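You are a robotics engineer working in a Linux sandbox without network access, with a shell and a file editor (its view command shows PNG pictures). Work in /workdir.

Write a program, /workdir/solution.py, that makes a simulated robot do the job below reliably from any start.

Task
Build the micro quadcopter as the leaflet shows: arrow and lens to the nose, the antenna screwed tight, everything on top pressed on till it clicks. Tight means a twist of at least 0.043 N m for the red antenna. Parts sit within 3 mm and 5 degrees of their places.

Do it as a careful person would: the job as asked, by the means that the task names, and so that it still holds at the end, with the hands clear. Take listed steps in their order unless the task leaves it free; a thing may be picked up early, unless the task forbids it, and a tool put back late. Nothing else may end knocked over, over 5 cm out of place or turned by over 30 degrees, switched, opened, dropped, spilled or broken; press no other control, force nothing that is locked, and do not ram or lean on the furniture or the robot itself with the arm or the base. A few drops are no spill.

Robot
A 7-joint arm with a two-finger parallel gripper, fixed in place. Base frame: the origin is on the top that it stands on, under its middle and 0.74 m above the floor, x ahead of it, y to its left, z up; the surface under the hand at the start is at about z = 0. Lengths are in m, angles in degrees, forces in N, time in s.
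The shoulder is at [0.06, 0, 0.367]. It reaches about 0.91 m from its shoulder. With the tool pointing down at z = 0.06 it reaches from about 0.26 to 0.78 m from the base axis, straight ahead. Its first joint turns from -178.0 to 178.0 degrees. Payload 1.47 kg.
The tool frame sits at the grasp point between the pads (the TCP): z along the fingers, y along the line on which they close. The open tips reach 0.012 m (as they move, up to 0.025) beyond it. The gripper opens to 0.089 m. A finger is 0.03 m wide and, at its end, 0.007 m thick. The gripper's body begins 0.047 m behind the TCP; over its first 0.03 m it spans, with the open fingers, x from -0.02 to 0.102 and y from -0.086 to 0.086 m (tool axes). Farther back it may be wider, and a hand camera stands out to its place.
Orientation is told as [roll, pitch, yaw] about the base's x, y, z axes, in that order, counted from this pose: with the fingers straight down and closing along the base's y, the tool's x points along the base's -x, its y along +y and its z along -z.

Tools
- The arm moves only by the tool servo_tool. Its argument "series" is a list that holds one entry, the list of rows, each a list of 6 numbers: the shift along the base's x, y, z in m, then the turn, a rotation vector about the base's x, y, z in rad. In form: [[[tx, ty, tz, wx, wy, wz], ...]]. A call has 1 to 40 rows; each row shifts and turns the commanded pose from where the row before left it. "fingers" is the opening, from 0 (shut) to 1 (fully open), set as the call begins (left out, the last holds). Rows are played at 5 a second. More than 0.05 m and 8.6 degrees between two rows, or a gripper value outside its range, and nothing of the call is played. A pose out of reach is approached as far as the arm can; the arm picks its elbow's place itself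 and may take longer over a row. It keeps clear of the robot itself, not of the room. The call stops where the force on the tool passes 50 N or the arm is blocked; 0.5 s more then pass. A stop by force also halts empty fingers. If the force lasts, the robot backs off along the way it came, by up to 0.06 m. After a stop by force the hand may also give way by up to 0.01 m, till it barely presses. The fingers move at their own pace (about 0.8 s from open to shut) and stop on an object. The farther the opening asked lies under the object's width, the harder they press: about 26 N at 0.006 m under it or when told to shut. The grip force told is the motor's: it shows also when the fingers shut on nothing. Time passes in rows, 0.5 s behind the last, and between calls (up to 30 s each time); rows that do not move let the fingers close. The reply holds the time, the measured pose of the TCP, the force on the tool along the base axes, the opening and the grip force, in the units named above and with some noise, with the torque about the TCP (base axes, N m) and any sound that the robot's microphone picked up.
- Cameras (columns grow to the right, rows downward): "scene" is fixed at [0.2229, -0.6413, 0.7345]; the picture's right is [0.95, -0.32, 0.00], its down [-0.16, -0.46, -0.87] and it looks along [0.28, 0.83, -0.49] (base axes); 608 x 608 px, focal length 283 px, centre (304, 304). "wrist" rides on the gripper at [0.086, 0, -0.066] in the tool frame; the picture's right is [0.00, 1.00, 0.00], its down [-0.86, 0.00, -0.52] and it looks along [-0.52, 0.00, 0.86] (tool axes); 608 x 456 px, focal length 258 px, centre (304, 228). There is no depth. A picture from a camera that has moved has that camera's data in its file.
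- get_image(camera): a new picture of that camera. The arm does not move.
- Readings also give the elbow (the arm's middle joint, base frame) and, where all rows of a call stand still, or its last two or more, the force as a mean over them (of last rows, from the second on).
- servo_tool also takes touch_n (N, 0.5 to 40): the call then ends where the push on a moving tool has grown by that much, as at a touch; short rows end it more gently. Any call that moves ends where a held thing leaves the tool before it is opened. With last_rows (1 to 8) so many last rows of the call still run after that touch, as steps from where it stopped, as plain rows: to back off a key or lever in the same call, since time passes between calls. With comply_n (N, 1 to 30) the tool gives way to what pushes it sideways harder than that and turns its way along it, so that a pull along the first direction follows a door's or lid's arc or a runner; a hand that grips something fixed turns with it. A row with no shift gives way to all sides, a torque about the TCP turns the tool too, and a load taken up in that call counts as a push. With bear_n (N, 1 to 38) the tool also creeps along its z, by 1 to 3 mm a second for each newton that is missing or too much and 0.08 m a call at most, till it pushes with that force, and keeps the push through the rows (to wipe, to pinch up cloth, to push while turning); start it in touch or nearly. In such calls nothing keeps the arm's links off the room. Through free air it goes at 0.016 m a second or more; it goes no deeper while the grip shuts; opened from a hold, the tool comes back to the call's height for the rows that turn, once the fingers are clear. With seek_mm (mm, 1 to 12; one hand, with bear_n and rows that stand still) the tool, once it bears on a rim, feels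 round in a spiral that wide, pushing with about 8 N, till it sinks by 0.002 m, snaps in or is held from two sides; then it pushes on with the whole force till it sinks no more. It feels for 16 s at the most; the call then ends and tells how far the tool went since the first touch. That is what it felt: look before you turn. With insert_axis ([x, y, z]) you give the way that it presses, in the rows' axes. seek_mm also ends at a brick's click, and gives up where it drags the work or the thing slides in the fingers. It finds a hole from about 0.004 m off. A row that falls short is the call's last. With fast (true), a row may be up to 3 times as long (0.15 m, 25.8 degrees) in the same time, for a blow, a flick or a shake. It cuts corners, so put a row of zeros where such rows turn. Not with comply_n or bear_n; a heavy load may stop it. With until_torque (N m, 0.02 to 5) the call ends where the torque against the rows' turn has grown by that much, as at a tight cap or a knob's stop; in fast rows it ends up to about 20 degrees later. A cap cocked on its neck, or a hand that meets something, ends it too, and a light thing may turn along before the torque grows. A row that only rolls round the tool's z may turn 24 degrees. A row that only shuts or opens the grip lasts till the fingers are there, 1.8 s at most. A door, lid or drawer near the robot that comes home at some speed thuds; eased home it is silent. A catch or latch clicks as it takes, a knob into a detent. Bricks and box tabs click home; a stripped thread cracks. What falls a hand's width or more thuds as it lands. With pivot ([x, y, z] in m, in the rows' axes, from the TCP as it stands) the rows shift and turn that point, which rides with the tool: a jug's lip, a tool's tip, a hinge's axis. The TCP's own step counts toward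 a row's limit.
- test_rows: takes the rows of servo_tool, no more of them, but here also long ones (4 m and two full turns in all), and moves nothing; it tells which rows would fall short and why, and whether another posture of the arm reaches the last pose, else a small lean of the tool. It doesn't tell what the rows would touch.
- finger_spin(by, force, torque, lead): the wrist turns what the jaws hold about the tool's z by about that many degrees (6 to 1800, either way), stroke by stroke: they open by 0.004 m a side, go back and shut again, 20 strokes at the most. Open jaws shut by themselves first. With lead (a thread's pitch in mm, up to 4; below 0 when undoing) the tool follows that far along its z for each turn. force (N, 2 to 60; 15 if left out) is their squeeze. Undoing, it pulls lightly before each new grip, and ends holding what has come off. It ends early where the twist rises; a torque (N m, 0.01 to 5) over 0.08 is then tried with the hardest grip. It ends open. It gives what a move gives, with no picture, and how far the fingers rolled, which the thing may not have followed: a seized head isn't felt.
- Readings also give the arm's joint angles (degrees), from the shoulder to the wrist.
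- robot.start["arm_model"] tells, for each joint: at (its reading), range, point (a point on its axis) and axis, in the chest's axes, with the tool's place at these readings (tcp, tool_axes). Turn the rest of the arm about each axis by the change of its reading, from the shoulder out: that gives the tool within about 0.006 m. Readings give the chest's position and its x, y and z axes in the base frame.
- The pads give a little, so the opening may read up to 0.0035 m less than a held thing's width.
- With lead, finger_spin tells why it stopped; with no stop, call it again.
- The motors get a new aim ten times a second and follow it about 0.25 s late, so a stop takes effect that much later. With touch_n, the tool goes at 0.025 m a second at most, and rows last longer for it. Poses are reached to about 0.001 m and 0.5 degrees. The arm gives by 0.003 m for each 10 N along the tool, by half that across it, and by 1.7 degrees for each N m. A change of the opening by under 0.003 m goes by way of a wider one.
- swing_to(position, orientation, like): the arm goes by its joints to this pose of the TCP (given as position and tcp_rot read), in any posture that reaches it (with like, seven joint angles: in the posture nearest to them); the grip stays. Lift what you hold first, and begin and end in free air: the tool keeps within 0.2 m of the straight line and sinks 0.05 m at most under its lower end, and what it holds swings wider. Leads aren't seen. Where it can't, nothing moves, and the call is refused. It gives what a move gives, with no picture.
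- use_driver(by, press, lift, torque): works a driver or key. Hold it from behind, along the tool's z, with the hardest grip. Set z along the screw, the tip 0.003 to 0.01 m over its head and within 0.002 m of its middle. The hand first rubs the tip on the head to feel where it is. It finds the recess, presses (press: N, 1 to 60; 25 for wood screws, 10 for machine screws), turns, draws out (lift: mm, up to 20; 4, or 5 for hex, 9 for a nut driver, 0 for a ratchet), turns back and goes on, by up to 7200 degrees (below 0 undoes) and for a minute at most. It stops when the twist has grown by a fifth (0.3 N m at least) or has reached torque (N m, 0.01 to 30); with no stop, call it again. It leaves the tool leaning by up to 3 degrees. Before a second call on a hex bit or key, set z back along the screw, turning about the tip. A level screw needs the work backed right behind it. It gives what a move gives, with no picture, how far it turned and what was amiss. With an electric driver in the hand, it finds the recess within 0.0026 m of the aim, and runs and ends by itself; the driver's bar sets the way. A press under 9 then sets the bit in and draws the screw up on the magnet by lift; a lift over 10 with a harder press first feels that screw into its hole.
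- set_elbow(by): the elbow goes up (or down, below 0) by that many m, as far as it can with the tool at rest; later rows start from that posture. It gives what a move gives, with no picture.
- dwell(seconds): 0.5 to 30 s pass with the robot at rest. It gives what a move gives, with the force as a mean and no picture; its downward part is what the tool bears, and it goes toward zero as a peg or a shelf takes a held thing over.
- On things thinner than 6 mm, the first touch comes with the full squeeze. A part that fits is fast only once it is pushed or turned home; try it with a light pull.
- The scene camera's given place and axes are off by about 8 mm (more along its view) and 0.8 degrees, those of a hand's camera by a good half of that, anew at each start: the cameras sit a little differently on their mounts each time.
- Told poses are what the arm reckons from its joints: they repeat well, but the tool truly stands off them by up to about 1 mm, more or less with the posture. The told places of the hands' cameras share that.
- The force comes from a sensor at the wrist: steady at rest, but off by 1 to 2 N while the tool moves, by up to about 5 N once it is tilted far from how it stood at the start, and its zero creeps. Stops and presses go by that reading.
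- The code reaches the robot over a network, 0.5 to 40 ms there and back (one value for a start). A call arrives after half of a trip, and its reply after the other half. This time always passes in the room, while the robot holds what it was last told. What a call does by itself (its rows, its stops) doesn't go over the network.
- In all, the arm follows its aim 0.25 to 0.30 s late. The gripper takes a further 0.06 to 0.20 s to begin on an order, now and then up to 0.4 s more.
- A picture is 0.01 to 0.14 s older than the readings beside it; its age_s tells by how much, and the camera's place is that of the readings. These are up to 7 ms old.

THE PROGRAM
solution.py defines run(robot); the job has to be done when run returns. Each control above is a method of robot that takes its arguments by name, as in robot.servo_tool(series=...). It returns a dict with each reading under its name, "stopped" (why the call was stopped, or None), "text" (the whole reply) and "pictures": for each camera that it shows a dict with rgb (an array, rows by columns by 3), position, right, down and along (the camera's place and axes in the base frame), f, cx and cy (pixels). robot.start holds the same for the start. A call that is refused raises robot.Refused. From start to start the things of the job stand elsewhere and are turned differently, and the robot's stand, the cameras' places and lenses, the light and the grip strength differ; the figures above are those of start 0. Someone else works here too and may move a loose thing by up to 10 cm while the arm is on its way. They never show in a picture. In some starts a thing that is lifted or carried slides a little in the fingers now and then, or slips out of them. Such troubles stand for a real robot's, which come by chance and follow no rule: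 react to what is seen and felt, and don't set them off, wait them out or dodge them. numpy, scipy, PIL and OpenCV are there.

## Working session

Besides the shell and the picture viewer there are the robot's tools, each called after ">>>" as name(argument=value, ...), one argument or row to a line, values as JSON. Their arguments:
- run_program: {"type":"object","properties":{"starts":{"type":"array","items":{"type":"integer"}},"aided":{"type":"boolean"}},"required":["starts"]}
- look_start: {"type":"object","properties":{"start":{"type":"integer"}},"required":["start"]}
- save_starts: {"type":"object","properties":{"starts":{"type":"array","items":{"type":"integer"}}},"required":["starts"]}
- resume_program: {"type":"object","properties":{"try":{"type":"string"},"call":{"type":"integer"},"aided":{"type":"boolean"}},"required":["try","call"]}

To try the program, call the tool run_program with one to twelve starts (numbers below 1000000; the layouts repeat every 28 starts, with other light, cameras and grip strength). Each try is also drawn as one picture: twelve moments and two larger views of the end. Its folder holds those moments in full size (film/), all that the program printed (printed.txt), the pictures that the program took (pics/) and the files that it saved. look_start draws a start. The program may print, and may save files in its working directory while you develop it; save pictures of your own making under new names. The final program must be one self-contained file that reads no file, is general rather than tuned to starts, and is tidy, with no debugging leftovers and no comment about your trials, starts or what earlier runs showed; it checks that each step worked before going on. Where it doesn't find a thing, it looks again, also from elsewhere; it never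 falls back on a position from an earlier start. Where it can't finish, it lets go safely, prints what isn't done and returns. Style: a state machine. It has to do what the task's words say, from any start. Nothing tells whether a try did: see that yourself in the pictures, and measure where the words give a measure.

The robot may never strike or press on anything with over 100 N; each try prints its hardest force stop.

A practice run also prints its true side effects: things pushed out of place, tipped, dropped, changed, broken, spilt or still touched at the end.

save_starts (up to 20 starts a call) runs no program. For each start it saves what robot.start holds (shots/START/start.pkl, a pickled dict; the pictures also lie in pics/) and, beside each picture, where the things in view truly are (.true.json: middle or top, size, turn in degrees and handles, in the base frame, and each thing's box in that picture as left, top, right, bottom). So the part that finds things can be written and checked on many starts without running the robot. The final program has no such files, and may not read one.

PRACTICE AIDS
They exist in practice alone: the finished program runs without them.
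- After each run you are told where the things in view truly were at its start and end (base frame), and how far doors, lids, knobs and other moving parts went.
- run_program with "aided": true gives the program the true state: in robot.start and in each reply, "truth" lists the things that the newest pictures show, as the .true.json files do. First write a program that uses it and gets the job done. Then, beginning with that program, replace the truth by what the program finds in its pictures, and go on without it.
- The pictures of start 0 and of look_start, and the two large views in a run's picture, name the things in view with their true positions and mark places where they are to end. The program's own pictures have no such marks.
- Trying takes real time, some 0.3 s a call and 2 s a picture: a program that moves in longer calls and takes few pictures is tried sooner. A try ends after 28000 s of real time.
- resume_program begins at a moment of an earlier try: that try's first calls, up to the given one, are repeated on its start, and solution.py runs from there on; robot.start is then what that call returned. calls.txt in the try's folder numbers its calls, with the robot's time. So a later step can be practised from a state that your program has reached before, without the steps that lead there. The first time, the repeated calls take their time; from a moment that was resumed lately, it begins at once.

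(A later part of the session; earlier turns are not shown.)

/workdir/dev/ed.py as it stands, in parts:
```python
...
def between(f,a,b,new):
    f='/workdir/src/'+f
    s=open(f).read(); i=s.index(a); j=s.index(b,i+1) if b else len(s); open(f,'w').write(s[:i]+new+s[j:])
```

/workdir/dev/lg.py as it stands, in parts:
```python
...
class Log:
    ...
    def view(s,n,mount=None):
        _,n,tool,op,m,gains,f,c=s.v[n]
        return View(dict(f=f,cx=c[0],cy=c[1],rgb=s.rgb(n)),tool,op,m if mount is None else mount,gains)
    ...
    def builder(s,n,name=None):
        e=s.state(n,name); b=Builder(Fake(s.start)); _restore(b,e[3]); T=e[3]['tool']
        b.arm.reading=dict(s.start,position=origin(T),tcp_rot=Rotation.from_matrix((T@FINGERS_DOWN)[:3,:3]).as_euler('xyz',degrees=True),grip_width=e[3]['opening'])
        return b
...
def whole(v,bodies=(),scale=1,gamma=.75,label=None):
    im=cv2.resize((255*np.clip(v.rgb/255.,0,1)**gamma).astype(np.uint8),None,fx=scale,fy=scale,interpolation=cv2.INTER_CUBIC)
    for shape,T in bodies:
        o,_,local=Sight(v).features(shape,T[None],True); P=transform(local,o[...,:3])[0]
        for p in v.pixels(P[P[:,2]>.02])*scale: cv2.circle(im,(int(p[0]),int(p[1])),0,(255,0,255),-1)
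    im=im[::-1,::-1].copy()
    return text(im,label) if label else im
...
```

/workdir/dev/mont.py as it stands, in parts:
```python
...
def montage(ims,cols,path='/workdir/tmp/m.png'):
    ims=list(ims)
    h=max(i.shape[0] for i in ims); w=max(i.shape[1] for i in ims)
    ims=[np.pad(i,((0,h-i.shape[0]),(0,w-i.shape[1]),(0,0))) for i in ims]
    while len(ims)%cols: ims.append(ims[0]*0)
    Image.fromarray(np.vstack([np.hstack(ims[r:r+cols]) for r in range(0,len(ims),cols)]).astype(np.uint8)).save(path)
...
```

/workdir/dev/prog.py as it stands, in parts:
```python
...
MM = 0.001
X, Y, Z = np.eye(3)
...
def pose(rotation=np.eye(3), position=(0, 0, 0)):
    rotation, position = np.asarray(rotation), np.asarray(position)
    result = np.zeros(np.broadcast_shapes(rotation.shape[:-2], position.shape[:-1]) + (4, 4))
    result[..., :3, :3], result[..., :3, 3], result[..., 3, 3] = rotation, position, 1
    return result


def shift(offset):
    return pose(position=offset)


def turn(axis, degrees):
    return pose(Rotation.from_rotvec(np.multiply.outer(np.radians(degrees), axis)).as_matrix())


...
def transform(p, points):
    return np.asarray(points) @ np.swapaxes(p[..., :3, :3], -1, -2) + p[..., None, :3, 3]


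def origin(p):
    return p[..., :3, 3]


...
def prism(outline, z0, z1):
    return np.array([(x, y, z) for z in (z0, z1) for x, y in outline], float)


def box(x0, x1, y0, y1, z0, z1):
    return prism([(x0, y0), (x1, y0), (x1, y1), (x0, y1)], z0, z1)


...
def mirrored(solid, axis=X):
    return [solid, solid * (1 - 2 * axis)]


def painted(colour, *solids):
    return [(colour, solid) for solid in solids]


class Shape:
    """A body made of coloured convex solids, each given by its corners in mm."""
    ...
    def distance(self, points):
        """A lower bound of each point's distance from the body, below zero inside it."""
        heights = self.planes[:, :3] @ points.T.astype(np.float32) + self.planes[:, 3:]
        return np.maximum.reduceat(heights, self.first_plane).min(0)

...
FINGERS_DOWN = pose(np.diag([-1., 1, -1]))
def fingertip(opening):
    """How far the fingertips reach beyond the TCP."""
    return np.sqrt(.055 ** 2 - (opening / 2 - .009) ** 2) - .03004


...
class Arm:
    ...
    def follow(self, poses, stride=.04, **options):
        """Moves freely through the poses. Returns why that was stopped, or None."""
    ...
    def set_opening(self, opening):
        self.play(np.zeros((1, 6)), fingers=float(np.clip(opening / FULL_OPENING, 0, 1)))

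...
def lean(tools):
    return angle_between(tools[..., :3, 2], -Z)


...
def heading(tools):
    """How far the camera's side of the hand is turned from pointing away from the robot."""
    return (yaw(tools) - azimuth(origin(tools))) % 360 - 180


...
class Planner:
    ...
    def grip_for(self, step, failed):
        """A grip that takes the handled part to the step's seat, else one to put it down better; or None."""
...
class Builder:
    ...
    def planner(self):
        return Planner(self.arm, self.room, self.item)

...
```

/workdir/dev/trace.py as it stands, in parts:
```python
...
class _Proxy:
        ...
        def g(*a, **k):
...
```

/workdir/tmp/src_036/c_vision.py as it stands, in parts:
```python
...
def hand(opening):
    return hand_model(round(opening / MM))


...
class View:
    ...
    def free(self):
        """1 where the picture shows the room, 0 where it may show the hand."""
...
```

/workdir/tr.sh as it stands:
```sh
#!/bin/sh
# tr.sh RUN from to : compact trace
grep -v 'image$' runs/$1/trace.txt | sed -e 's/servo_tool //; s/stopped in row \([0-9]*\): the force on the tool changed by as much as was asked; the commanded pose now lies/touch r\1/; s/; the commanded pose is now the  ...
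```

>>> resume_program(
  try="042_start116",
  call=518,
)

```text
start 116: the program crashed; ended at 971 s after 81 calls; force stops 0; side effects: none; picture: runs/044_start116/film.png
truly, at the start (base frame, m): green flight controller middle [0.776, 0.355, 0.007], turned 56.0 degrees; blue camera middle [0.639, 0.323, 0.028], turned -142.0 degrees; yellow cover middle [0.687, 0.436, 0.021], turned -69.0 degrees; slim purple battery middle [0.765, 0.159, 0.01], turned -177.0 degrees; red antenna middle [0.241, 0.236, 0.048], turned 45.0 degrees; white duct middle [0.233, 0.177, 0.029], turned 169.0 degrees; white duct middle [0.528, 0.083, 0.011], turned -60.0 degrees; white duct middle [0.322, 0.11, 0.02], turned 64.0 degrees; white duct middle [0.227, 0.297, 0.029], turned -169.0 degrees; orange propeller middle [0.392, 0.384, 0.025], turned 44.0 degrees; orange propeller middle [0.653, 0.15, 0.025], turned 79.0 degrees; green propeller middle [0.246, 0.102, 0.007], turned -97.0 degrees; green propeller middle [0.441, 0.116, 0.007], turned -69.0 degrees; carbon frame middle [0.425, 0.28, 0.042], turned 0.0 degrees; blue jig board middle [0.425, 0.28, 0.017], turned 0.0 degrees
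truly, at the end (base frame, m): blue camera middle [0.425, 0.228, 0.047], turned 0.0 degrees; yellow cover middle [0.425, 0.28, 0.05], turned 0.0 degrees; slim purple battery middle [0.425, 0.28, 0.066], turned 1.0 degrees; red antenna middle [0.425, 0.327, 0.072], turned 39.0 degrees; white duct middle [0.375, 0.237, 0.048], turned 118.0 degrees; white duct middle [0.475, 0.238, 0.048], turned -120.0 degrees; white duct middle [0.475, 0.322, 0.048], turned 118.0 degrees; white duct middle [0.375, 0.321, 0.048], turned 121.0 degrees; orange propeller middle [0.392, 0.384, 0.025], turned 44.0 degrees; orange propeller middle [0.375, 0.237, 0.058], turned 0.0 degrees; green propeller middle [0.375, 0.321, 0.058], turned -180.0 degrees; green propeller middle [0.475, 0.238, 0.058], turned 0.0 degrees; quadcopter leaflet middle [0.409, 0.534, 0.133], turned 1.0 degrees; carbon frame middle [0.425, 0.28, 0.042], turned 0.0 degrees; blue jig board middle [0.425, 0.28, 0.017], turned 0.0 degrees
open 12.0 y 20.3 (pad+14) stop True z 1.4 [-0.1, 0.2, 0.8]
open 12.0 y 24.9 (pad+19) stop True z -20.9 [-0.5, 0.5, 0.8]
open 12.0 y 29.9 (pad+24) stop True z -26.3 [0.2, 0.3, 1.0]
open 12.0 y 35.4 (pad+29) stop True z -31.0 [-0.4, 0.1, 0.9]
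open 12.0 y 39.9 (pad+34) stop True z -32.8 [0.0, 0.4, 1.0]
open 12.0 y 44.9 (pad+39) stop True z -34.9 [-0.7, 0.1, 2.0]
open 12.0 y 50.3 (pad+44) stop True z -36.6 [-0.5, 0.2, 0.6]
open 12.0 y 55.6 (pad+49) stop True z -38.7 [-0.3, 0.3, 0.8]
open 12.0 y 58.7 (pad+54) stop False z -53.2 [-0.2, -0.2, 0.5]
open 24.1 y 25.6 (pad+14) stop True z 16.4 [0.2, 0.1, 0.4]
open 24.1 y 31.3 (pad+19) stop True z -21.5 [0.0, 0.7, 1.5]
open 24.1 y 36.0 (pad+24) stop True z -26.7 [0.5, 0.6, 1.4]
open 24.1 y 41.3 (pad+29) stop True z -31.6 [-0.4, 0.5, 0.8]
open 24.1 y 45.7 (pad+34) stop True z -33.3 [-0.2, 0.4, 1.4]
open 24.1 y 51.8 (pad+39) stop True z -36.9 [-0.5, -0.1, 1.4]
open 24.1 y 56.1 (pad+44) stop True z -39.0 [-0.1, -0.1, 0.1]
open 24.1 y 61.2 (pad+49) stop True z -41.6 [-0.1, -0.4, 0.2]
open 24.1 y 65.7 (pad+54) stop False z -53.3 [-0.1, -0.1, 0.4]
open 59.9 y 43.9 (pad+14) stop True z -8.0 [-0.2, 0.2, 0.8]
open 59.9 y 49.6 (pad+19) stop True z -26.1 [-0.4, 0.4, 1.0]
open 59.9 y 53.3 (pad+24) stop True z -29.9 [-0.2, 0.0, 1.0]
open 59.9 y 58.9 (pad+29) stop True z -36.1 [-0.4, -0.1, 0.7]
open 59.9 y 64.0 (pad+34) stop True z -40.4 [-0.2, 0.2, 0.9]
open 59.9 y 69.3 (pad+39) stop True z -45.7 [-0.2, 0.2, 1.0]
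Traceback (most recent call last):
  File "solution.py", line 2308, in run
    arm.reading = robot.swing_to(position=origin(T).tolist(), orientation=ang.tolist())
                  ~~~~~~~~~~~~~~^^^^^^^^^^^^^^^^^^^^^^^^^^^^^^^^^^^^^^^^^^^^^^^^^^^^^^^
Refused: it found no way there; nothing moved
```

```bash
cd /workdir; cat dev/prog.py > solution.py; cat >> solution.py <<'E'

def run(robot):
    import pickle
    st = robot.dwell(seconds=.5)
    class A(Arm):
        def __init__(s):
            s.robot, s.reading = robot, st
            s.aim = s.tool; s.snaps = 0; s.pops = []
    arm = A(); top = arm.tool
    ant = np.array([.4253, .3271, .1012])
    arm.follow([shift(.05*Z)@top], .02)
    att = turn(Z, -180) @ FINGERS_DOWN
    arm.follow([shift((ant[0], ant[1]+.06, .135)) @ att], .02)
    op = .018; tip = fingertip(op)
    arm.set_opening(op)
    for d, guess in ((3,7),(7,9),(12,11),(17,13),(22,13),(28,13),(34,13),(40,15),(45,18),(50,23)):
        a = shift((ant[0], ant[1] + .0087 + op/2 + (guess+6)*MM, ant[2] + tip - d*MM)) @ att
        arm.follow([shift(origin(a)*(1,1,0) + origin(arm.tool)*Z)@att, a], .01)
        s = arm.follow([shift(-.011*Z[[0,2,1]])@a], .0004, touch_n=1.5)
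        r = robot.dwell(seconds=.5); p = r['position']
        print(f'y-probe d {d} stop {bool(s)} pad+{(p[1]-ant[1]-.0087-op/2)*1e3:.1f}', r['force'])
        arm.follow([a], .02)
    arm.follow([shift((ant[0], ant[1]+.06, .135)) @ att], .02)
    att = turn(Z, -270) @ FINGERS_DOWN
    arm.follow([shift((ant[0], ant[1]+.05, .135)) @ att], .02)
    print('x dir', att[:3,0], 'y dir', att[:3,1])
    for y, d in ((13,3),(13,15),(13,30),(13,45),(20,55),(35,66),(50,70),(10,70)):
        a = shift((ant[0]+y*MM, ant[1] + .0087 + .026, ant[2] + tip - d*MM)) @ att
        arm.follow([shift(origin(a)*(1,1,0) + origin(arm.tool)*Z)@att, a], .01, touch_n=3)
        s = arm.follow([shift(-.02*Z[[0,2,1]])@a], .0005, touch_n=1.5)
        r = robot.dwell(seconds=.5); p = r['position']
        print(f'x-probe y {y} d {d} stop {bool(s)} x {(p[1]-ant[1]-.0087)*1e3:.1f} z {(p[2]-ant[2])*1e3:.1f}', r['force'])
        arm.follow([a], .02)
E
```

```text
(no output)
```

>>> resume_program(
  try="042_start116",
  call=518,
)

```text
start 116: the program ran to its end; ended at 942 s after 78 calls; force stops 0; side effects: none; picture: runs/045_start116/film.png
truly, at the start (base frame, m): green flight controller middle [0.776, 0.355, 0.007], turned 56.0 degrees; blue camera middle [0.639, 0.323, 0.028], turned -142.0 degrees; yellow cover middle [0.687, 0.436, 0.021], turned -69.0 degrees; slim purple battery middle [0.765, 0.159, 0.01], turned -177.0 degrees; red antenna middle [0.241, 0.236, 0.048], turned 45.0 degrees; white duct middle [0.233, 0.177, 0.029], turned 169.0 degrees; white duct middle [0.528, 0.083, 0.011], turned -60.0 degrees; white duct middle [0.322, 0.11, 0.02], turned 64.0 degrees; white duct middle [0.227, 0.297, 0.029], turned -169.0 degrees; orange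 propeller middle [0.392, 0.384, 0.025], turned 44.0 degrees; orange propeller middle [0.653, 0.15, 0.025], turned 79.0 degrees; green propeller middle [0.246, 0.102, 0.007], turned -97.0 degrees; green propeller middle [0.441, 0.116, 0.007], turned -69.0 degrees; carbon frame middle [0.425, 0.28, 0.042], turned 0.0 degrees; blue jig board middle [0.425, 0.28, 0.017], turned 0.0 degrees
truly, at the end (base frame, m): blue camera middle [0.425, 0.228, 0.047], turned -1.0 degrees; yellow cover middle [0.425, 0.279, 0.05], turned 0.0 degrees; slim purple battery middle [0.425, 0.279, 0.066], turned 1.0 degrees; red antenna middle [0.425, 0.326, 0.072], turned 39.0 degrees; white duct middle [0.375, 0.237, 0.048], turned 118.0 degrees; white duct middle [0.475, 0.237, 0.048], turned -120.0 degrees; white duct middle [0.475, 0.321, 0.049], turned 140.0 degrees; white duct middle [0.375, 0.321, 0.048], turned 121.0 degrees; orange propeller middle [0.392, 0.384, 0.025], turned 44.0 degrees; orange propeller middle [0.375, 0.237, 0.058], turned 0.0 degrees; green propeller middle [0.375, 0.321, 0.058], turned 180.0 degrees; green propeller middle [0.475, 0.237, 0.058], turned 0.0 degrees; carbon frame middle [0.425, 0.279, 0.042], turned 0.0 degrees; blue jig board middle [0.425, 0.28, 0.017], turned 0.0 degrees; quadcopter leaflet middle [0.409, 0.534, 0.133], turned 1.0 degrees
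y-probe d 3 stop True pad+6.5 [0.0, 0.9, 0.5]
y-probe d 7 stop True pad+6.5 [-0.2, 1.0, 0.6]
y-probe d 12 stop True pad+13.3 [-0.3, 1.0, 0.7]
y-probe d 17 stop True pad+13.4 [-0.2, 0.6, 0.5]
y-probe d 22 stop True pad+13.6 [-0.3, 1.0, 0.2]
y-probe d 28 stop True pad+13.6 [-0.3, 0.7, 0.5]
y-probe d 34 stop True pad+13.8 [-0.2, 0.9, 0.4]
y-probe d 40 stop True pad+14.0 [-0.6, 0.3, 0.7]
y-probe d 45 stop True pad+16.8 [0.1, 0.5, 2.6]
y-probe d 50 stop True pad+22.9 [-0.1, 0.1, 1.1]
x dir [ 2.22044605e-16 -1.00000000e+00  0.00000000e+00] y dir [-1.00000000e+00 -2.22044605e-16  0.00000000e+00]
x-probe y 13 d 3 stop True x 14.2 z 21.8 [-0.6, 0.4, 0.9]
x-probe y 13 d 15 stop True x 14.6 z 9.6 [-0.2, 0.8, 0.4]
x-probe y 13 d 30 stop True x 14.7 z -4.5 [0.2, 0.6, 0.5]
x-probe y 13 d 45 stop True x 20.0 z -19.6 [-0.3, -0.1, 0.5]
x-probe y 20 d 55 stop True x 25.5 z -29.9 [-0.6, 0.9, 0.5]
x-probe y 35 d 66 stop True x 27.0 z -30.2 [-0.9, 0.7, 0.7]
x-probe y 50 d 70 stop True x 27.0 z -39.9 [-0.3, 0.6, 0.4]
x-probe y 10 d 70 stop True x 26.9 z -44.3 [0.3, 2.0, 1.8]
```

```bash
cd /workdir; grep -n "^== choose.*built=5" runs/042_start116/trace.txt | head -2; N=$(grep "^== choose.*built=5" runs/042_start116/trace.txt | head -1 | sed 's/.*#\([0-9]*\).*/\1/'); echo $N; ./tr.sh 042_start116 $((N-3)) $((N+4)); cat dev/prog.py > solution.py; cat >> solution.py <<'E'

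def run(robot):
    import pickle
    st = robot.dwell(seconds=.5)
    class A(Arm):
        def __init__(s):
            s.robot, s.reading = robot, st
            s.aim = s.tool; s.snaps = 0; s.pops = []
    arm = A(); top = arm.tool
    ant = np.array([.4253, .3271, .1012])
    arm.follow([shift(.03*Z)@top], .02)
    att = turn(Z, -180) @ FINGERS_DOWN
    arm.follow([shift((ant[0], ant[1]+.06, .135)) @ att], .02)
    op = .018; tip = fingertip(op)
    arm.set_opening(op)
    for x in (0, 8, 11, 14, 17, 20, -11, -17):
        d = 20
        a = shift((ant[0]+x*MM, ant[1] + .0087 + op/2 + 18*MM, ant[2] + tip - d*MM)) @ att
        arm.follow([shift(origin(a)*(1,1,0) + origin(arm.tool)*Z)@att, a], .01)
        s = arm.follow([shift(-.016*Z[[0,2,1]])@a], .0004, touch_n=1.5)
        r = robot.dwell(seconds=.5); p = r['position']
        print(f'y-probe x {(p[0]-ant[0])*1e3:.1f} stop {bool(s)} pad+{(p[1]-ant[1]-.0087-op/2)*1e3:.1f}', r['force'])
        arm.follow([a], .02)
    for y in (9.5, 11.5):
        a = shift((ant[0], ant[1] + .0087 + op/2 + y*MM, ant[2] + tip - 2*MM)) @ att
        arm.follow([shift(origin(arm.tool)*(1,1,0) + origin(a)*Z)@att, a], .01)
        s = arm.follow([shift(-.016*Z)@a], .0004, touch_n=1.5)
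        r = robot.dwell(seconds=.5); p = r['position']
        print(f'step d {(ant[2]+tip-p[2])*1e3:.1f}', r['force'])
        arm.follow([a], .02)
    arm.follow([shift((ant[0], ant[1]+.06, .135)) @ att], .02)
    att = turn(Z, -270) @ FINGERS_DOWN
    arm.follow([shift((ant[0], ant[1]+.05, .135)) @ att], .02)
    for y, d in ((16,38),(16,45),(25,52),(35,60),(33,66),(45,66),(57,70),(10,66),(0,70)):
        a = shift((ant[0]+y*MM, ant[1] + .0087 + .029, ant[2] + tip - d*MM)) @ att
        arm.follow([shift(origin(a)*(1,1,0) + origin(arm.tool)*Z)@att, a], .01, touch_n=3)
        s = arm.follow([shift(-.026*Z[[0,2,1]])@a], .0005, touch_n=1.5)
        r = robot.dwell(seconds=.5); p = r['position']
        print(f'x-probe y {y} d {d} stop {bool(s)} x {(p[1]-ant[1]-.0087)*1e3:.1f} z {(p[2]-ant[2])*1e3:.1f}', r['force'], r['moment'])
        arm.follow([a], .02)
E
```

```text
326:== choose #278 t=479.2 tries=0 built=5 
278
  #275 t=466.5 1 {touch_n: 3} p=[0.4255,0.3276,0.1134] rot=[0.1,-0.2,112.9] F=[0.0,-0.5,0.2] w=0.0263 g=0.1 j=[56,25,-14,124,12,32,101]
  #276 t=477.6 finger_spin  {by: 360,torque: 0.058,lead: 0.7,force: 15} p=[0.4253,0.3273,0.1132] rot=[0.0,-0.2,109.1] F=[-0.3,0.0,0.5] w=0.0263 g=0.1 j=[57,25,-14,124,12,32,104] STOP the twist at the 
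  #277 t=479.2 5 p=[0.4254,0.3275,0.1536] rot=[0.0,-0.2,109.1] F=[0.3,0.0,0.2] w=0.0263 g=0.0 j=[58,20,-16,124,9,38,106]
== check #277 t=479.2 tries=0 built=4 antenna (425.5,327.8,44.6) tilt 0.1 yaw 125.1 score 0.76
  on_seat True clicked=True score 0.72 off (0.1,-0.3,-0.3) tilt 0.5 yaw -0.0
== choose #278 t=479.2 tries=0 built=5 
== inspect #278 t=479.2 tries=0 built=5 duct (233.0,177.1,18.0) tilt 0.0 yaw 49.5 score 0.84
  #280 t=482.9 10 {fingers: 1.0} p=[0.256,0.1917,0.1065] rot=[19.5,5.2,121.0] F=[-0.4,-0.3,0.3] w=0.0888 g=0.0 j=[59,7,-14,151,2,42,103]
```

>>> resume_program(
  try="042_start116",
  call=278,
)

```text
start 116: the program ran to its end; ended at 658 s after 83 calls; force stops 0; side effects: none; picture: runs/046_start116/film.png
truly, at the start (base frame, m): green flight controller middle [0.776, 0.355, 0.007], turned 56.0 degrees; blue camera middle [0.639, 0.323, 0.028], turned -142.0 degrees; yellow cover middle [0.687, 0.436, 0.021], turned -69.0 degrees; slim purple battery middle [0.765, 0.159, 0.01], turned -177.0 degrees; red antenna middle [0.241, 0.236, 0.048], turned 45.0 degrees; white duct middle [0.233, 0.177, 0.029], turned 169.0 degrees; white duct middle [0.528, 0.083, 0.011], turned -60.0 degrees; white duct middle [0.322, 0.11, 0.02], turned 64.0 degrees; white duct middle [0.227, 0.297, 0.029], turned -169.0 degrees; orange propeller middle [0.392, 0.384, 0.025], turned 44.0 degrees; orange propeller middle [0.653, 0.15, 0.025], turned 79.0 degrees; green propeller middle [0.246, 0.102, 0.007], turned -97.0 degrees; green propeller middle [0.441, 0.116, 0.007], turned -69.0 degrees; carbon frame middle [0.425, 0.28, 0.042], turned 0.0 degrees; blue jig board middle [0.425, 0.28, 0.017], turned 0.0 degrees
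truly, at the end (base frame, m): blue camera middle [0.425, 0.228, 0.047], turned -1.0 degrees; yellow cover middle [0.425, 0.279, 0.05], turned 0.0 degrees; slim purple battery middle [0.425, 0.279, 0.066], turned 1.0 degrees; red antenna middle [0.425, 0.326, 0.072], turned 39.0 degrees; white duct middle [0.233, 0.177, 0.029], turned 169.0 degrees; white duct middle [0.528, 0.083, 0.011], turned -60.0 degrees; white duct middle [0.322, 0.11, 0.02], turned 64.0 degrees; orange propeller middle [0.392, 0.384, 0.025], turned 44.0 degrees; orange propeller middle [0.653, 0.15, 0.025], turned 79.0 degrees; green propeller middle [0.246, 0.102, 0.007], turned -97.0 degrees; green propeller middle [0.441, 0.116, 0.007], turned -69.0 degrees; carbon frame middle [0.425, 0.279, 0.042], turned 0.0 degrees; blue jig board middle [0.425, 0.28, 0.017], turned 0.0 degrees; quadcopter leaflet middle [0.409, 0.534, 0.133], turned 1.0 degrees
y-probe x 0.1 stop True pad+13.6 [0.2, 0.6, 0.4]
y-probe x 8.0 stop True pad+13.7 [0.1, 0.7, 0.4]
y-probe x 11.2 stop True pad+12.8 [0.3, 0.9, 0.6]
y-probe x 14.0 stop True pad+10.7 [0.4, 0.4, 0.4]
y-probe x 17.0 stop True pad+6.4 [0.3, 0.4, 0.0]
y-probe x 20.2 stop True pad+5.0 [0.5, 0.7, 0.3]
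y-probe x -11.7 stop True pad+12.3 [0.1, 0.7, 0.2]
y-probe x -17.1 stop True pad+6.6 [0.0, 0.5, 0.7]
step d 7.3 [-0.3, -0.2, 0.6]
step d 7.2 [0.2, -0.1, 0.9]
x-probe y 16 d 38 stop True x 14.3 z -12.7 [-0.5, 0.5, 0.3] [-0.01, -0.04, -0.02]
x-probe y 16 d 45 stop True x 14.4 z -20.2 [0.4, 0.6, 0.3] [0.02, 0.02, -0.02]
x-probe y 25 d 52 stop True x 12.8 z -26.4 [-0.3, 0.3, 0.3] [0.02, -0.03, -0.02]
x-probe y 35 d 60 stop True x 9.3 z -35.7 [-0.6, 0.6, 0.3] [-0.03, -0.08, -0.03]
x-probe y 33 d 66 stop True x 11.0 z -40.4 [-0.5, -0.1, 0.4] [0.06, -0.07, -0.01]
x-probe y 45 d 66 stop True x 9.7 z -41.6 [0.0, 0.3, 0.2] [-0.01, -0.01, 0.0]
x-probe y 57 d 70 stop True x 24.1 z -44.6 [-0.2, 0.3, 0.2] [-0.04, -0.04, -0.01]
x-probe y 10 d 66 stop True x 16.7 z -41.7 [-0.1, 0.1, 0.3] [0.03, -0.01, -0.01]
x-probe y 0 d 70 stop True x 24.2 z -44.6 [-0.3, 0.4, 0.4] [0.0, -0.05, -0.01]
```

```bash
cd /workdir; export OMP_NUM_THREADS=1 OPENBLAS_NUM_THREADS=1; rm -rf tmp/src_042; cp -r src tmp/src_042; cat dev/ed.py; sed -n 1,199p src/a_geometry.py | grep -n "def box" -A45; cat tmp/t7.py; cat tmp/c3.py
```

```text
def sub(f,a,b):
    f='/workdir/src/'+f if '/' not in f else f
    s=open(f).read(); assert s.count(a)==1,(f,a,s.count(a)); open(f,'w').write(s.replace(a,b))
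def between(f,a,b,new):
    f='/workdir/src/'+f
    s=open(f).read(); i=s.index(a); j=s.index(b,i+1) if b else len(s); open(f,'w').write(s[:i]+new+s[j:])
107:def box_distance(points, low, high):
108-    """Signed distance from points to an axis-parallel box."""
109-    beyond = np.maximum(np.asarray(low) - points, points - np.asarray(high))
110-    return norm(np.maximum(beyond, 0), axis=-1) + np.minimum(beyond.max(-1), 0)
111-
112-
113-# ----------------------------------------------------------------------------------------- colours
114-
115-CHROMA = {'yellow': (.54, .54), 'orange': (.69, .24), 'red': (.69, 0), 'purple': (0, -.35),
116-          'blue': (-.36, -.29), 'green': (-.44, .34), 'circuit': (-.13, .19), 'white': (.05, .04),
117-          'board': (-.14, 0), 'wood': (.29, .19)}
118-COLOURS = [*CHROMA, 'black', 'label', 'shaded']   # the last is white that takes a tint from around it
119-NOTHING = -1
120-
121-
122-@lru_cache
123-def colour_table():
124-    """For each colour and each coarse RGB value, how far that value is of this colour (0 to 1)."""
125-    rgb = grid(*[np.arange(2, 256, 4, dtype=np.float32)] * 3)
126-    red, green, blue = rgb.T
127-    level = rgb.max(1)
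128-    chroma = np.c_[red - (green + blue) / 2, .866 * (green - blue)] / (level[:, None] + 10)
129-    table = []
130-    for name, own in CHROMA.items():
131-        share = np.ones(len(rgb))
132-        for rival, other in CHROMA.items():
133-            if rival != name and (name, rival) not in (('green', 'circuit'), ('blue', 'board')):
134-                way = np.subtract(own, other)
135-                share = np.minimum(share, (chroma - other) @ way / (way @ way))
136-        if name == 'blue':
137-            share = np.minimum(share, -chroma[:, 1] / .26)
138-        table.append(ramp(share, .1, .7) * (ramp(level, 35, 65) if name == 'white' else 1))
139-    warmth, cast = chroma[:, 0], abs(chroma[:, 1] - .04 - chroma[:, 0] / 2)
140-    shaded = ramp(warmth, -.1, -.03) * ramp(warmth, .28, .2) * ramp(cast, .14, .07) * ramp(level, 22, 38)
141-    return np.array(table + [ramp(level, 85, 50), ramp(chroma[:, 1], -.13, -.04), shaded], np.float32)
142-
143-
144-def likeness(rgb, colour):
145-    index = np.clip(rgb, 0, 255).astype(np.int32) >> 2
146-    return colour_table()[colour, (index[..., 0] << 12) + (index[..., 1] << 6) + index[..., 2]]
147-
148-
149-# ------------------------------------------------------------------------------------------ solids
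150-
151-def prism(outline, z0, z1):
152-    return np.array([(x, y, z) for z in (z0, z1) for x, y in outline], float)
--
155:def box(x0, x1, y0, y1, z0, z1):
156-    return prism([(x0, y0), (x1, y0), (x1, y1), (x0, y1)], z0, z1)
157-
158-
159-def circle(radius, sides):
160-    around = np.arange(sides) * 2 * np.pi / sides
161-    return np.c_[np.cos(around), np.sin(around)] * radius * 2 / (1 + np.cos(np.pi / sides))
162-
163-
164-def lathe(profile, at=(0, 0), sides=16):
165-    return np.array([(x, y, z) for radius, z in profile for x, y in circle(radius, sides) + at])
166-
167-
168-def cylinder(radius, z0, z1, at=(0, 0), sides=16):
169-    return lathe([(radius, z0), (radius, z1)], at, sides)
170-
171-
172-def tube(inner, outer, z0, z1, sides):
173-    a, b = circle(inner, sides), circle(outer, sides)
174-    return [prism([a[k - 1], a[k], b[k - 1], b[k]], z0, z1) for k in range(sides)]
175-
176-
177-def plate(half_x, half_y, corner, z0, z1):
178-    centres = grid([corner - half_x, half_x - corner], [corner - half_y, half_y - corner])
179-    return prism([c + p for c in centres for p in circle(corner, 12)], z0, z1)
180-
181-
182-def bevelled(half_x, half_y, height, bevel):
183-    return np.vstack([box(i - half_x, half_x - i, j - half_y, half_y - j, k, height - k)
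184-                      for i, j, k in bevel * (1 - np.eye(3))])
185-
186-
187-def mirrored(solid, axis=X):
188-    return [solid, solid * (1 - 2 * axis)]
189-
190-
191-def painted(colour, *solids):
192-    return [(colour, solid) for solid in solids]
193-
194-
195-class Shape:
196-    """A body made of coloured convex solids, each given by its corners in mm."""
197-    SIGHTS = directions(150)
198-    SKETCH = 64
199-
import sys; sys.path.insert(0,'/workdir/dev')
from sim import *
for n in sys.argv[1:] or (21,1,10,17,19,2,25,27,4):
    arm,room=scene(n); print(n)
    for step in steps:
        items=[i for i in room.loose if i.kind is step.kind]
        if items:
            t0=time.time(); ok,odd,out=handle(arm,room,items[0],step)
            if odd or time.time()-t0>3: print('  ',out,'%.1fs'%(time.time()-t0))
            room.loose.remove(items[0])
        room.built.append(Item(step.kind,room.frame@step.seat))
import sys; sys.path.insert(0,'/workdir/dev')
from sim import *
import os
seed=int(sys.argv[1]); rng=np.random.default_rng(seed); T0=time.time()
def settle(kind,room,xy,R):
    C=np.vstack([kind.shape.corners,kind.shape.cloud[::4]])-(0,0,kind.balance)
    def need(R):
        p=C@np.swapaxes(R,-1,-2)+(*xy,0); return (room.ground_height(p)-p[...,2]).max(-1)
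    D=turn(turn(Z,np.arange(0,360,22.5))[:,:3,0],1)[0,:,:3,:3] if 0 else Rotation.from_rotvec(np.radians(1.5)*turn(Z,np.arange(0,360,22.5))[:,:3,0]).as_matrix()
    for _ in range(150):
        h=need(D@R); k=h.argmin()
        if h[k]>=need(R)-1e-7: break
        R=D[k]@R
    return pose(R,(*xy,need(R)))@shift((0,0,-kind.balance))
scenes={n:scene(n) for n in (21,1,10,17,19,2,25,27,4)}
bad=tot=0
while time.time()-T0<float(sys.argv[2]):
    n=rng.choice(list(scenes)); arm,r0=scenes[n]; i=rng.choice([0,1,2,3,4,5,8,9,12]) if len(sys.argv)<4 else int(sys.argv[3]); step=steps[i]; kind=step.kind
    room=Room(r0.frame); room.leaflet=r0.leaflet; room.loose=list(r0.loose)
    for s in steps[:i+1]:
        its=[x for x in room.loose if x.kind is s.kind]
        if its: room.loose.remove(its[0])
        if s is not step: room.built.append(Item(s.kind,room.frame@s.seat))
    xy=transform(room.jig,[[rng.uniform(-.35,.35),rng.uniform(-.2,.14),0]])[0,:2]
    if not .27<norm(xy)<.85: continue
    T=settle(kind,room,xy,Rotation.random(random_state=rng).as_matrix() if rng.random()<.7 else turn(Z,rng.uniform(0,360))[:3,:3]); item=Item(kind,T)
    if room.on_build(item.cloud).any() or room.furniture(item.cloud).min()<.015 or room.furniture(item.cloud+.06*Z).min()<0 or KDTree(room.obstacles()[:,:3]).query(item.cloud)[0].min()<.015: continue
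    room.loose.append(item); put(arm,shift(origin(room.frame)+.15*Z)@turn(Z,azimuth(origin(room.frame))+180)@FINGERS_DOWN)
    loc=(inverse(room.jig)@T)[:3,3].round(3); t=time.time()
    ok,odd,out=handle(arm,room,item,step); tot+=1; bad+=not ok
    if not ok or out.count('down')>int(os.environ.get('D',2)): print('OK ' if ok else 'BAD',n,i,loc,out,'%.0fs'%(time.time()-t),flush=True)
    if not ok: pickle.dump((n,i,T),open(f'/workdir/tmp/bad_{seed}_{tot}.pkl','wb'))
print(bad,'of',tot)
```

```bash
cd /workdir; export OMP_NUM_THREADS=1 OPENBLAS_NUM_THREADS=1; python - <<'E'
import sys; sys.path.insert(0,'dev')
from ed import *
between('c_vision.py','def fingertip','@lru_cache','''def splay(opening):
    """The angle (rad) by which the links that carry the fingers stand outward."""
    return np.arcsin((opening / 2 - .009) / .055)


def fingertip(opening):
    """How far the fingertips reach beyond the TCP."""
    return .055 * np.cos(splay(opening)) - .03004


def finger_solids(opening):
    """Both fingers, each as its rib, its pad and the two pieces behind."""
    pad, tip = opening / MM / 2, fingertip(opening) / MM
    sections = [(15, pad, pad + 7, tip), (15, pad, pad + 8, tip - 38), (17, pad + 2, pad + 33, tip - 56),
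                (19, 12, 72, -100)]
    slices = [box(-x, x, inner, outer, z - .1, z) for x, inner, outer, z in sections]
    solids = [box(-7.5, 7.5, pad + 1, pad + 14, tip - 46, tip - 7), *map(np.vstack, zip(slices, slices[1:]))]
    return [side for solid in solids for side in mirrored(solid, Y)]


''')
between('c_vision.py','    knuckle = box(','def hand(','''    link = prism([(-8, 0), (8, 0), (26, 47), (23, 53.5), (0, 62.5), (-8, 56)], -11, 11)[:, [2, 0, 1]]
    link = transform(turn(X, -np.degrees(splay(opening_mm * MM))), link) + (0, 35, -91)
    knuckle = box(-21, 21, 45, 79 + opening_mm / 8, -100, min(opening_mm / 2 - 80, -45))
    shape = Shape(painted('black', *finger_solids(opening_mm * MM), *mirrored(link, Y), *mirrored(knuckle, Y),
                          camera, box(-43, 43, -64, 64, -170, -72)))
    place, *_, solid = shape.edges
    return shape, np.vstack([shape.corners, place[solid < 4][::2], place[solid >= 4][::12]])


''')
E
./build.sh; cat > tmp/h1.py <<'E'
import sys; sys.path.insert(0,'/workdir/dev')
from lg import *
obs={12:[(24.9,-20.9),(29.9,-26.3),(35.4,-31),(39.9,-32.8),(44.9,-34.9),(50.3,-36.6),(55.6,-38.7),(58.7,-53)],24:[(31.3,-21.5),(36,-26.7),(41.3,-31.6),(45.7,-33.3),(51.8,-36.9),(56.1,-39),(61.2,-41.6),(65.7,-53)],60:[(49.6,-26.1),(53.3,-29.9),(58.9,-36.1),(64,-40.4),(69.3,-45.7)]}
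for op,pts in obs.items():
    sh=hand(op*MM)[0]; print(op,(sh.distance(np.array([(0,y,z) for y,z in pts])*MM)*1e3).round(1))
print(hand(.0889)[0].corners.min(0),hand(.0889)[0].corners.max(0),len(hand(.02)[1]))
L=Log('042_start116'); ims=[]
for n in (497,517,574,570):
    v=L.view(n); im=whole(v,[(hand(v.opening)[0],v.tool)]); im2=(im*(.5+.5*v.free[::-1,::-1,None])).astype(np.uint8); ims.append(im2)
montage(ims,cols=2)
b=L.builder(513,'grip'); g=b.planner().grip_for(b.step,[]); print(g.direct,g.width,g.opening,origin(g.tool)*1e3,lean(b.item.pose@g.tool),heading(b.item.pose@g.tool))
E
python tmp/h1.py; time python tmp/t7.py
```

```text
12 [ 0.1 -1.4 -1.1 -1.4 -1.8 -1.7 -0.6  3.5]
24 [-0.2 -1.7 -1.5 -1.3 -2.  -2.1 -0.7  5.1]
60 [-0.4 -1.4 -2.  -1.6 -1.8]
[-0.04 -0.09 -0.17] [0.11 0.09 0.01] 1296
True 0.0114 0.0274 [ 3.44  1.98 32.71] 10.000001007228478 25.366892183598168
21
   camera r0.86 tilt180: [w18+16 lean29 slant150 head5] down lean19 tilt130 drop0 ->90 [w18+16 lean50 slant40 head-46] down lean19 tilt20 drop0 ->0 [w18+16 lean0 slant0 head-46] 1.6s
   duct r0.52 tilt32: [w58+16 lean32 slant0 head-2] 1.0s
   orange r0.88 tilt0: [w11+16 lean30 slant30 head-11] 0.6s
   orange r0.86 tilt0: [w11+16 lean29 slant29 head44] 0.5s
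1
   green  r0.55 tilt47: [w11+16 lean37 slant9 head70] 0.6s
10
   flight r0.58 tilt32: [w32+7 lean26 slant20 head22] 1.4s
   batter r0.83 tilt180: [w57+16 lean10 slant170 head-20] down lean45 tilt124 drop0 ->90 [w57+16 lean60 slant30 head-81] 1.1s
   orange r0.65 tilt89: [w11+7 lean6 slant90 head-3] down lean50 tilt40 drop0 ->0 [w11+16 lean0 slant0 head-27] 1.1s
17
   cover r0.58 tilt47: [w38+7 lean45 slant9 head52] 0.7s
   batter r0.74 tilt90: [w57+16 lean20 slant70 head-81] down lean45 tilt24 drop0 ->0 [w16+16 lean0 slant0 head47] 1.0s
   orange r0.67 tilt158: [w11+11 lean21 slant180 head-14] down lean0 tilt180 drop0 ->180 [w49+16 lean50 slant130 head-85] down lean14 tilt115 drop0 ->89 [w49+16 lean4 slant89 head-23] down lean54 tilt35 drop0 ->0 [w11+16 lean0 slant0 head-32] 3.0s
19
   flight r0.56 tilt31: [w32+16 lean31 slant0 head12] 2.5s
   cover r0.85 tilt29: [w62+16 lean20 slant49 head-1] down lean49 tilt0 drop0 ->0 [w38+16 lean0 slant0 head44] 0.9s
   orange r0.60 tilt34: [w11+11 lean39 slant9 head-85] 0.6s
2
   antenn r0.39 tilt92: [w17+16 lean32 slant59 head-46] down lean59 tilt0 drop0 ->0 [w17+16 lean0 slant0 head6] 1.9s
   green  r0.42 tilt0: [w11+16 lean39 slant40 head27] 0.6s
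25
   flight r0.82 tilt180: [w32+16 lean10 slant170 head-7] down lean9 tilt180 drop0 ->180 [w32+16 lean59 slant120 head65] down lean55 tilt65 drop14 ->0 [w32+16 lean0 slant0 head-25] 7.5s
   duct r0.39 tilt0: [w58+16 lean29 slant29 head-1] 0.9s
   green  r0.85 tilt0: [w11+16 lean30 slant30 head-133] 1.0s
27
   flight r0.60 tilt0: [w32+11 lean0 slant0 head-92] 4.1s
   cover r0.64 tilt38: [w38+16 lean28 slant9 head-87] 0.6s
   antenn r0.40 tilt0: [w17+16 lean9 slant9 head-1] down lean9 tilt0 drop0 ->0 [w17+16 lean0 slant0 head-3] 2.1s
   duct r0.50 tilt31: [w58+16 lean31 slant0 head13] 1.2s
   orange r0.56 tilt92: [w11+16 lean14 slant89 head-19] down lean64 tilt25 drop0 ->0 [w11+16 lean0 slant0 head-13] 1.0s
   green  r0.53 tilt0: [w11+11 lean9 slant9 head-74] 3.6s
4
   flight r0.88 tilt0: [w32+16 lean29 slant29 head29] down lean29 tilt0 drop0 ->0 [w32+16 lean0 slant0 head-32] 1.6s
   cover r0.84 tilt30: [w62+26 lean21 slant52 head-117] SKEW down lean45 tilt4 drop0 ->0 [w38+16 lean0 slant0 head-32] 1.6s
   batter r0.81 tilt180: [w57+16 lean9 slant170 head-9] down lean45 tilt124 drop0 ->90 [w57+16 lean60 slant29 head58] 1.4s
real	1m47.732s
user	1m44.911s
sys	0m2.558s
```

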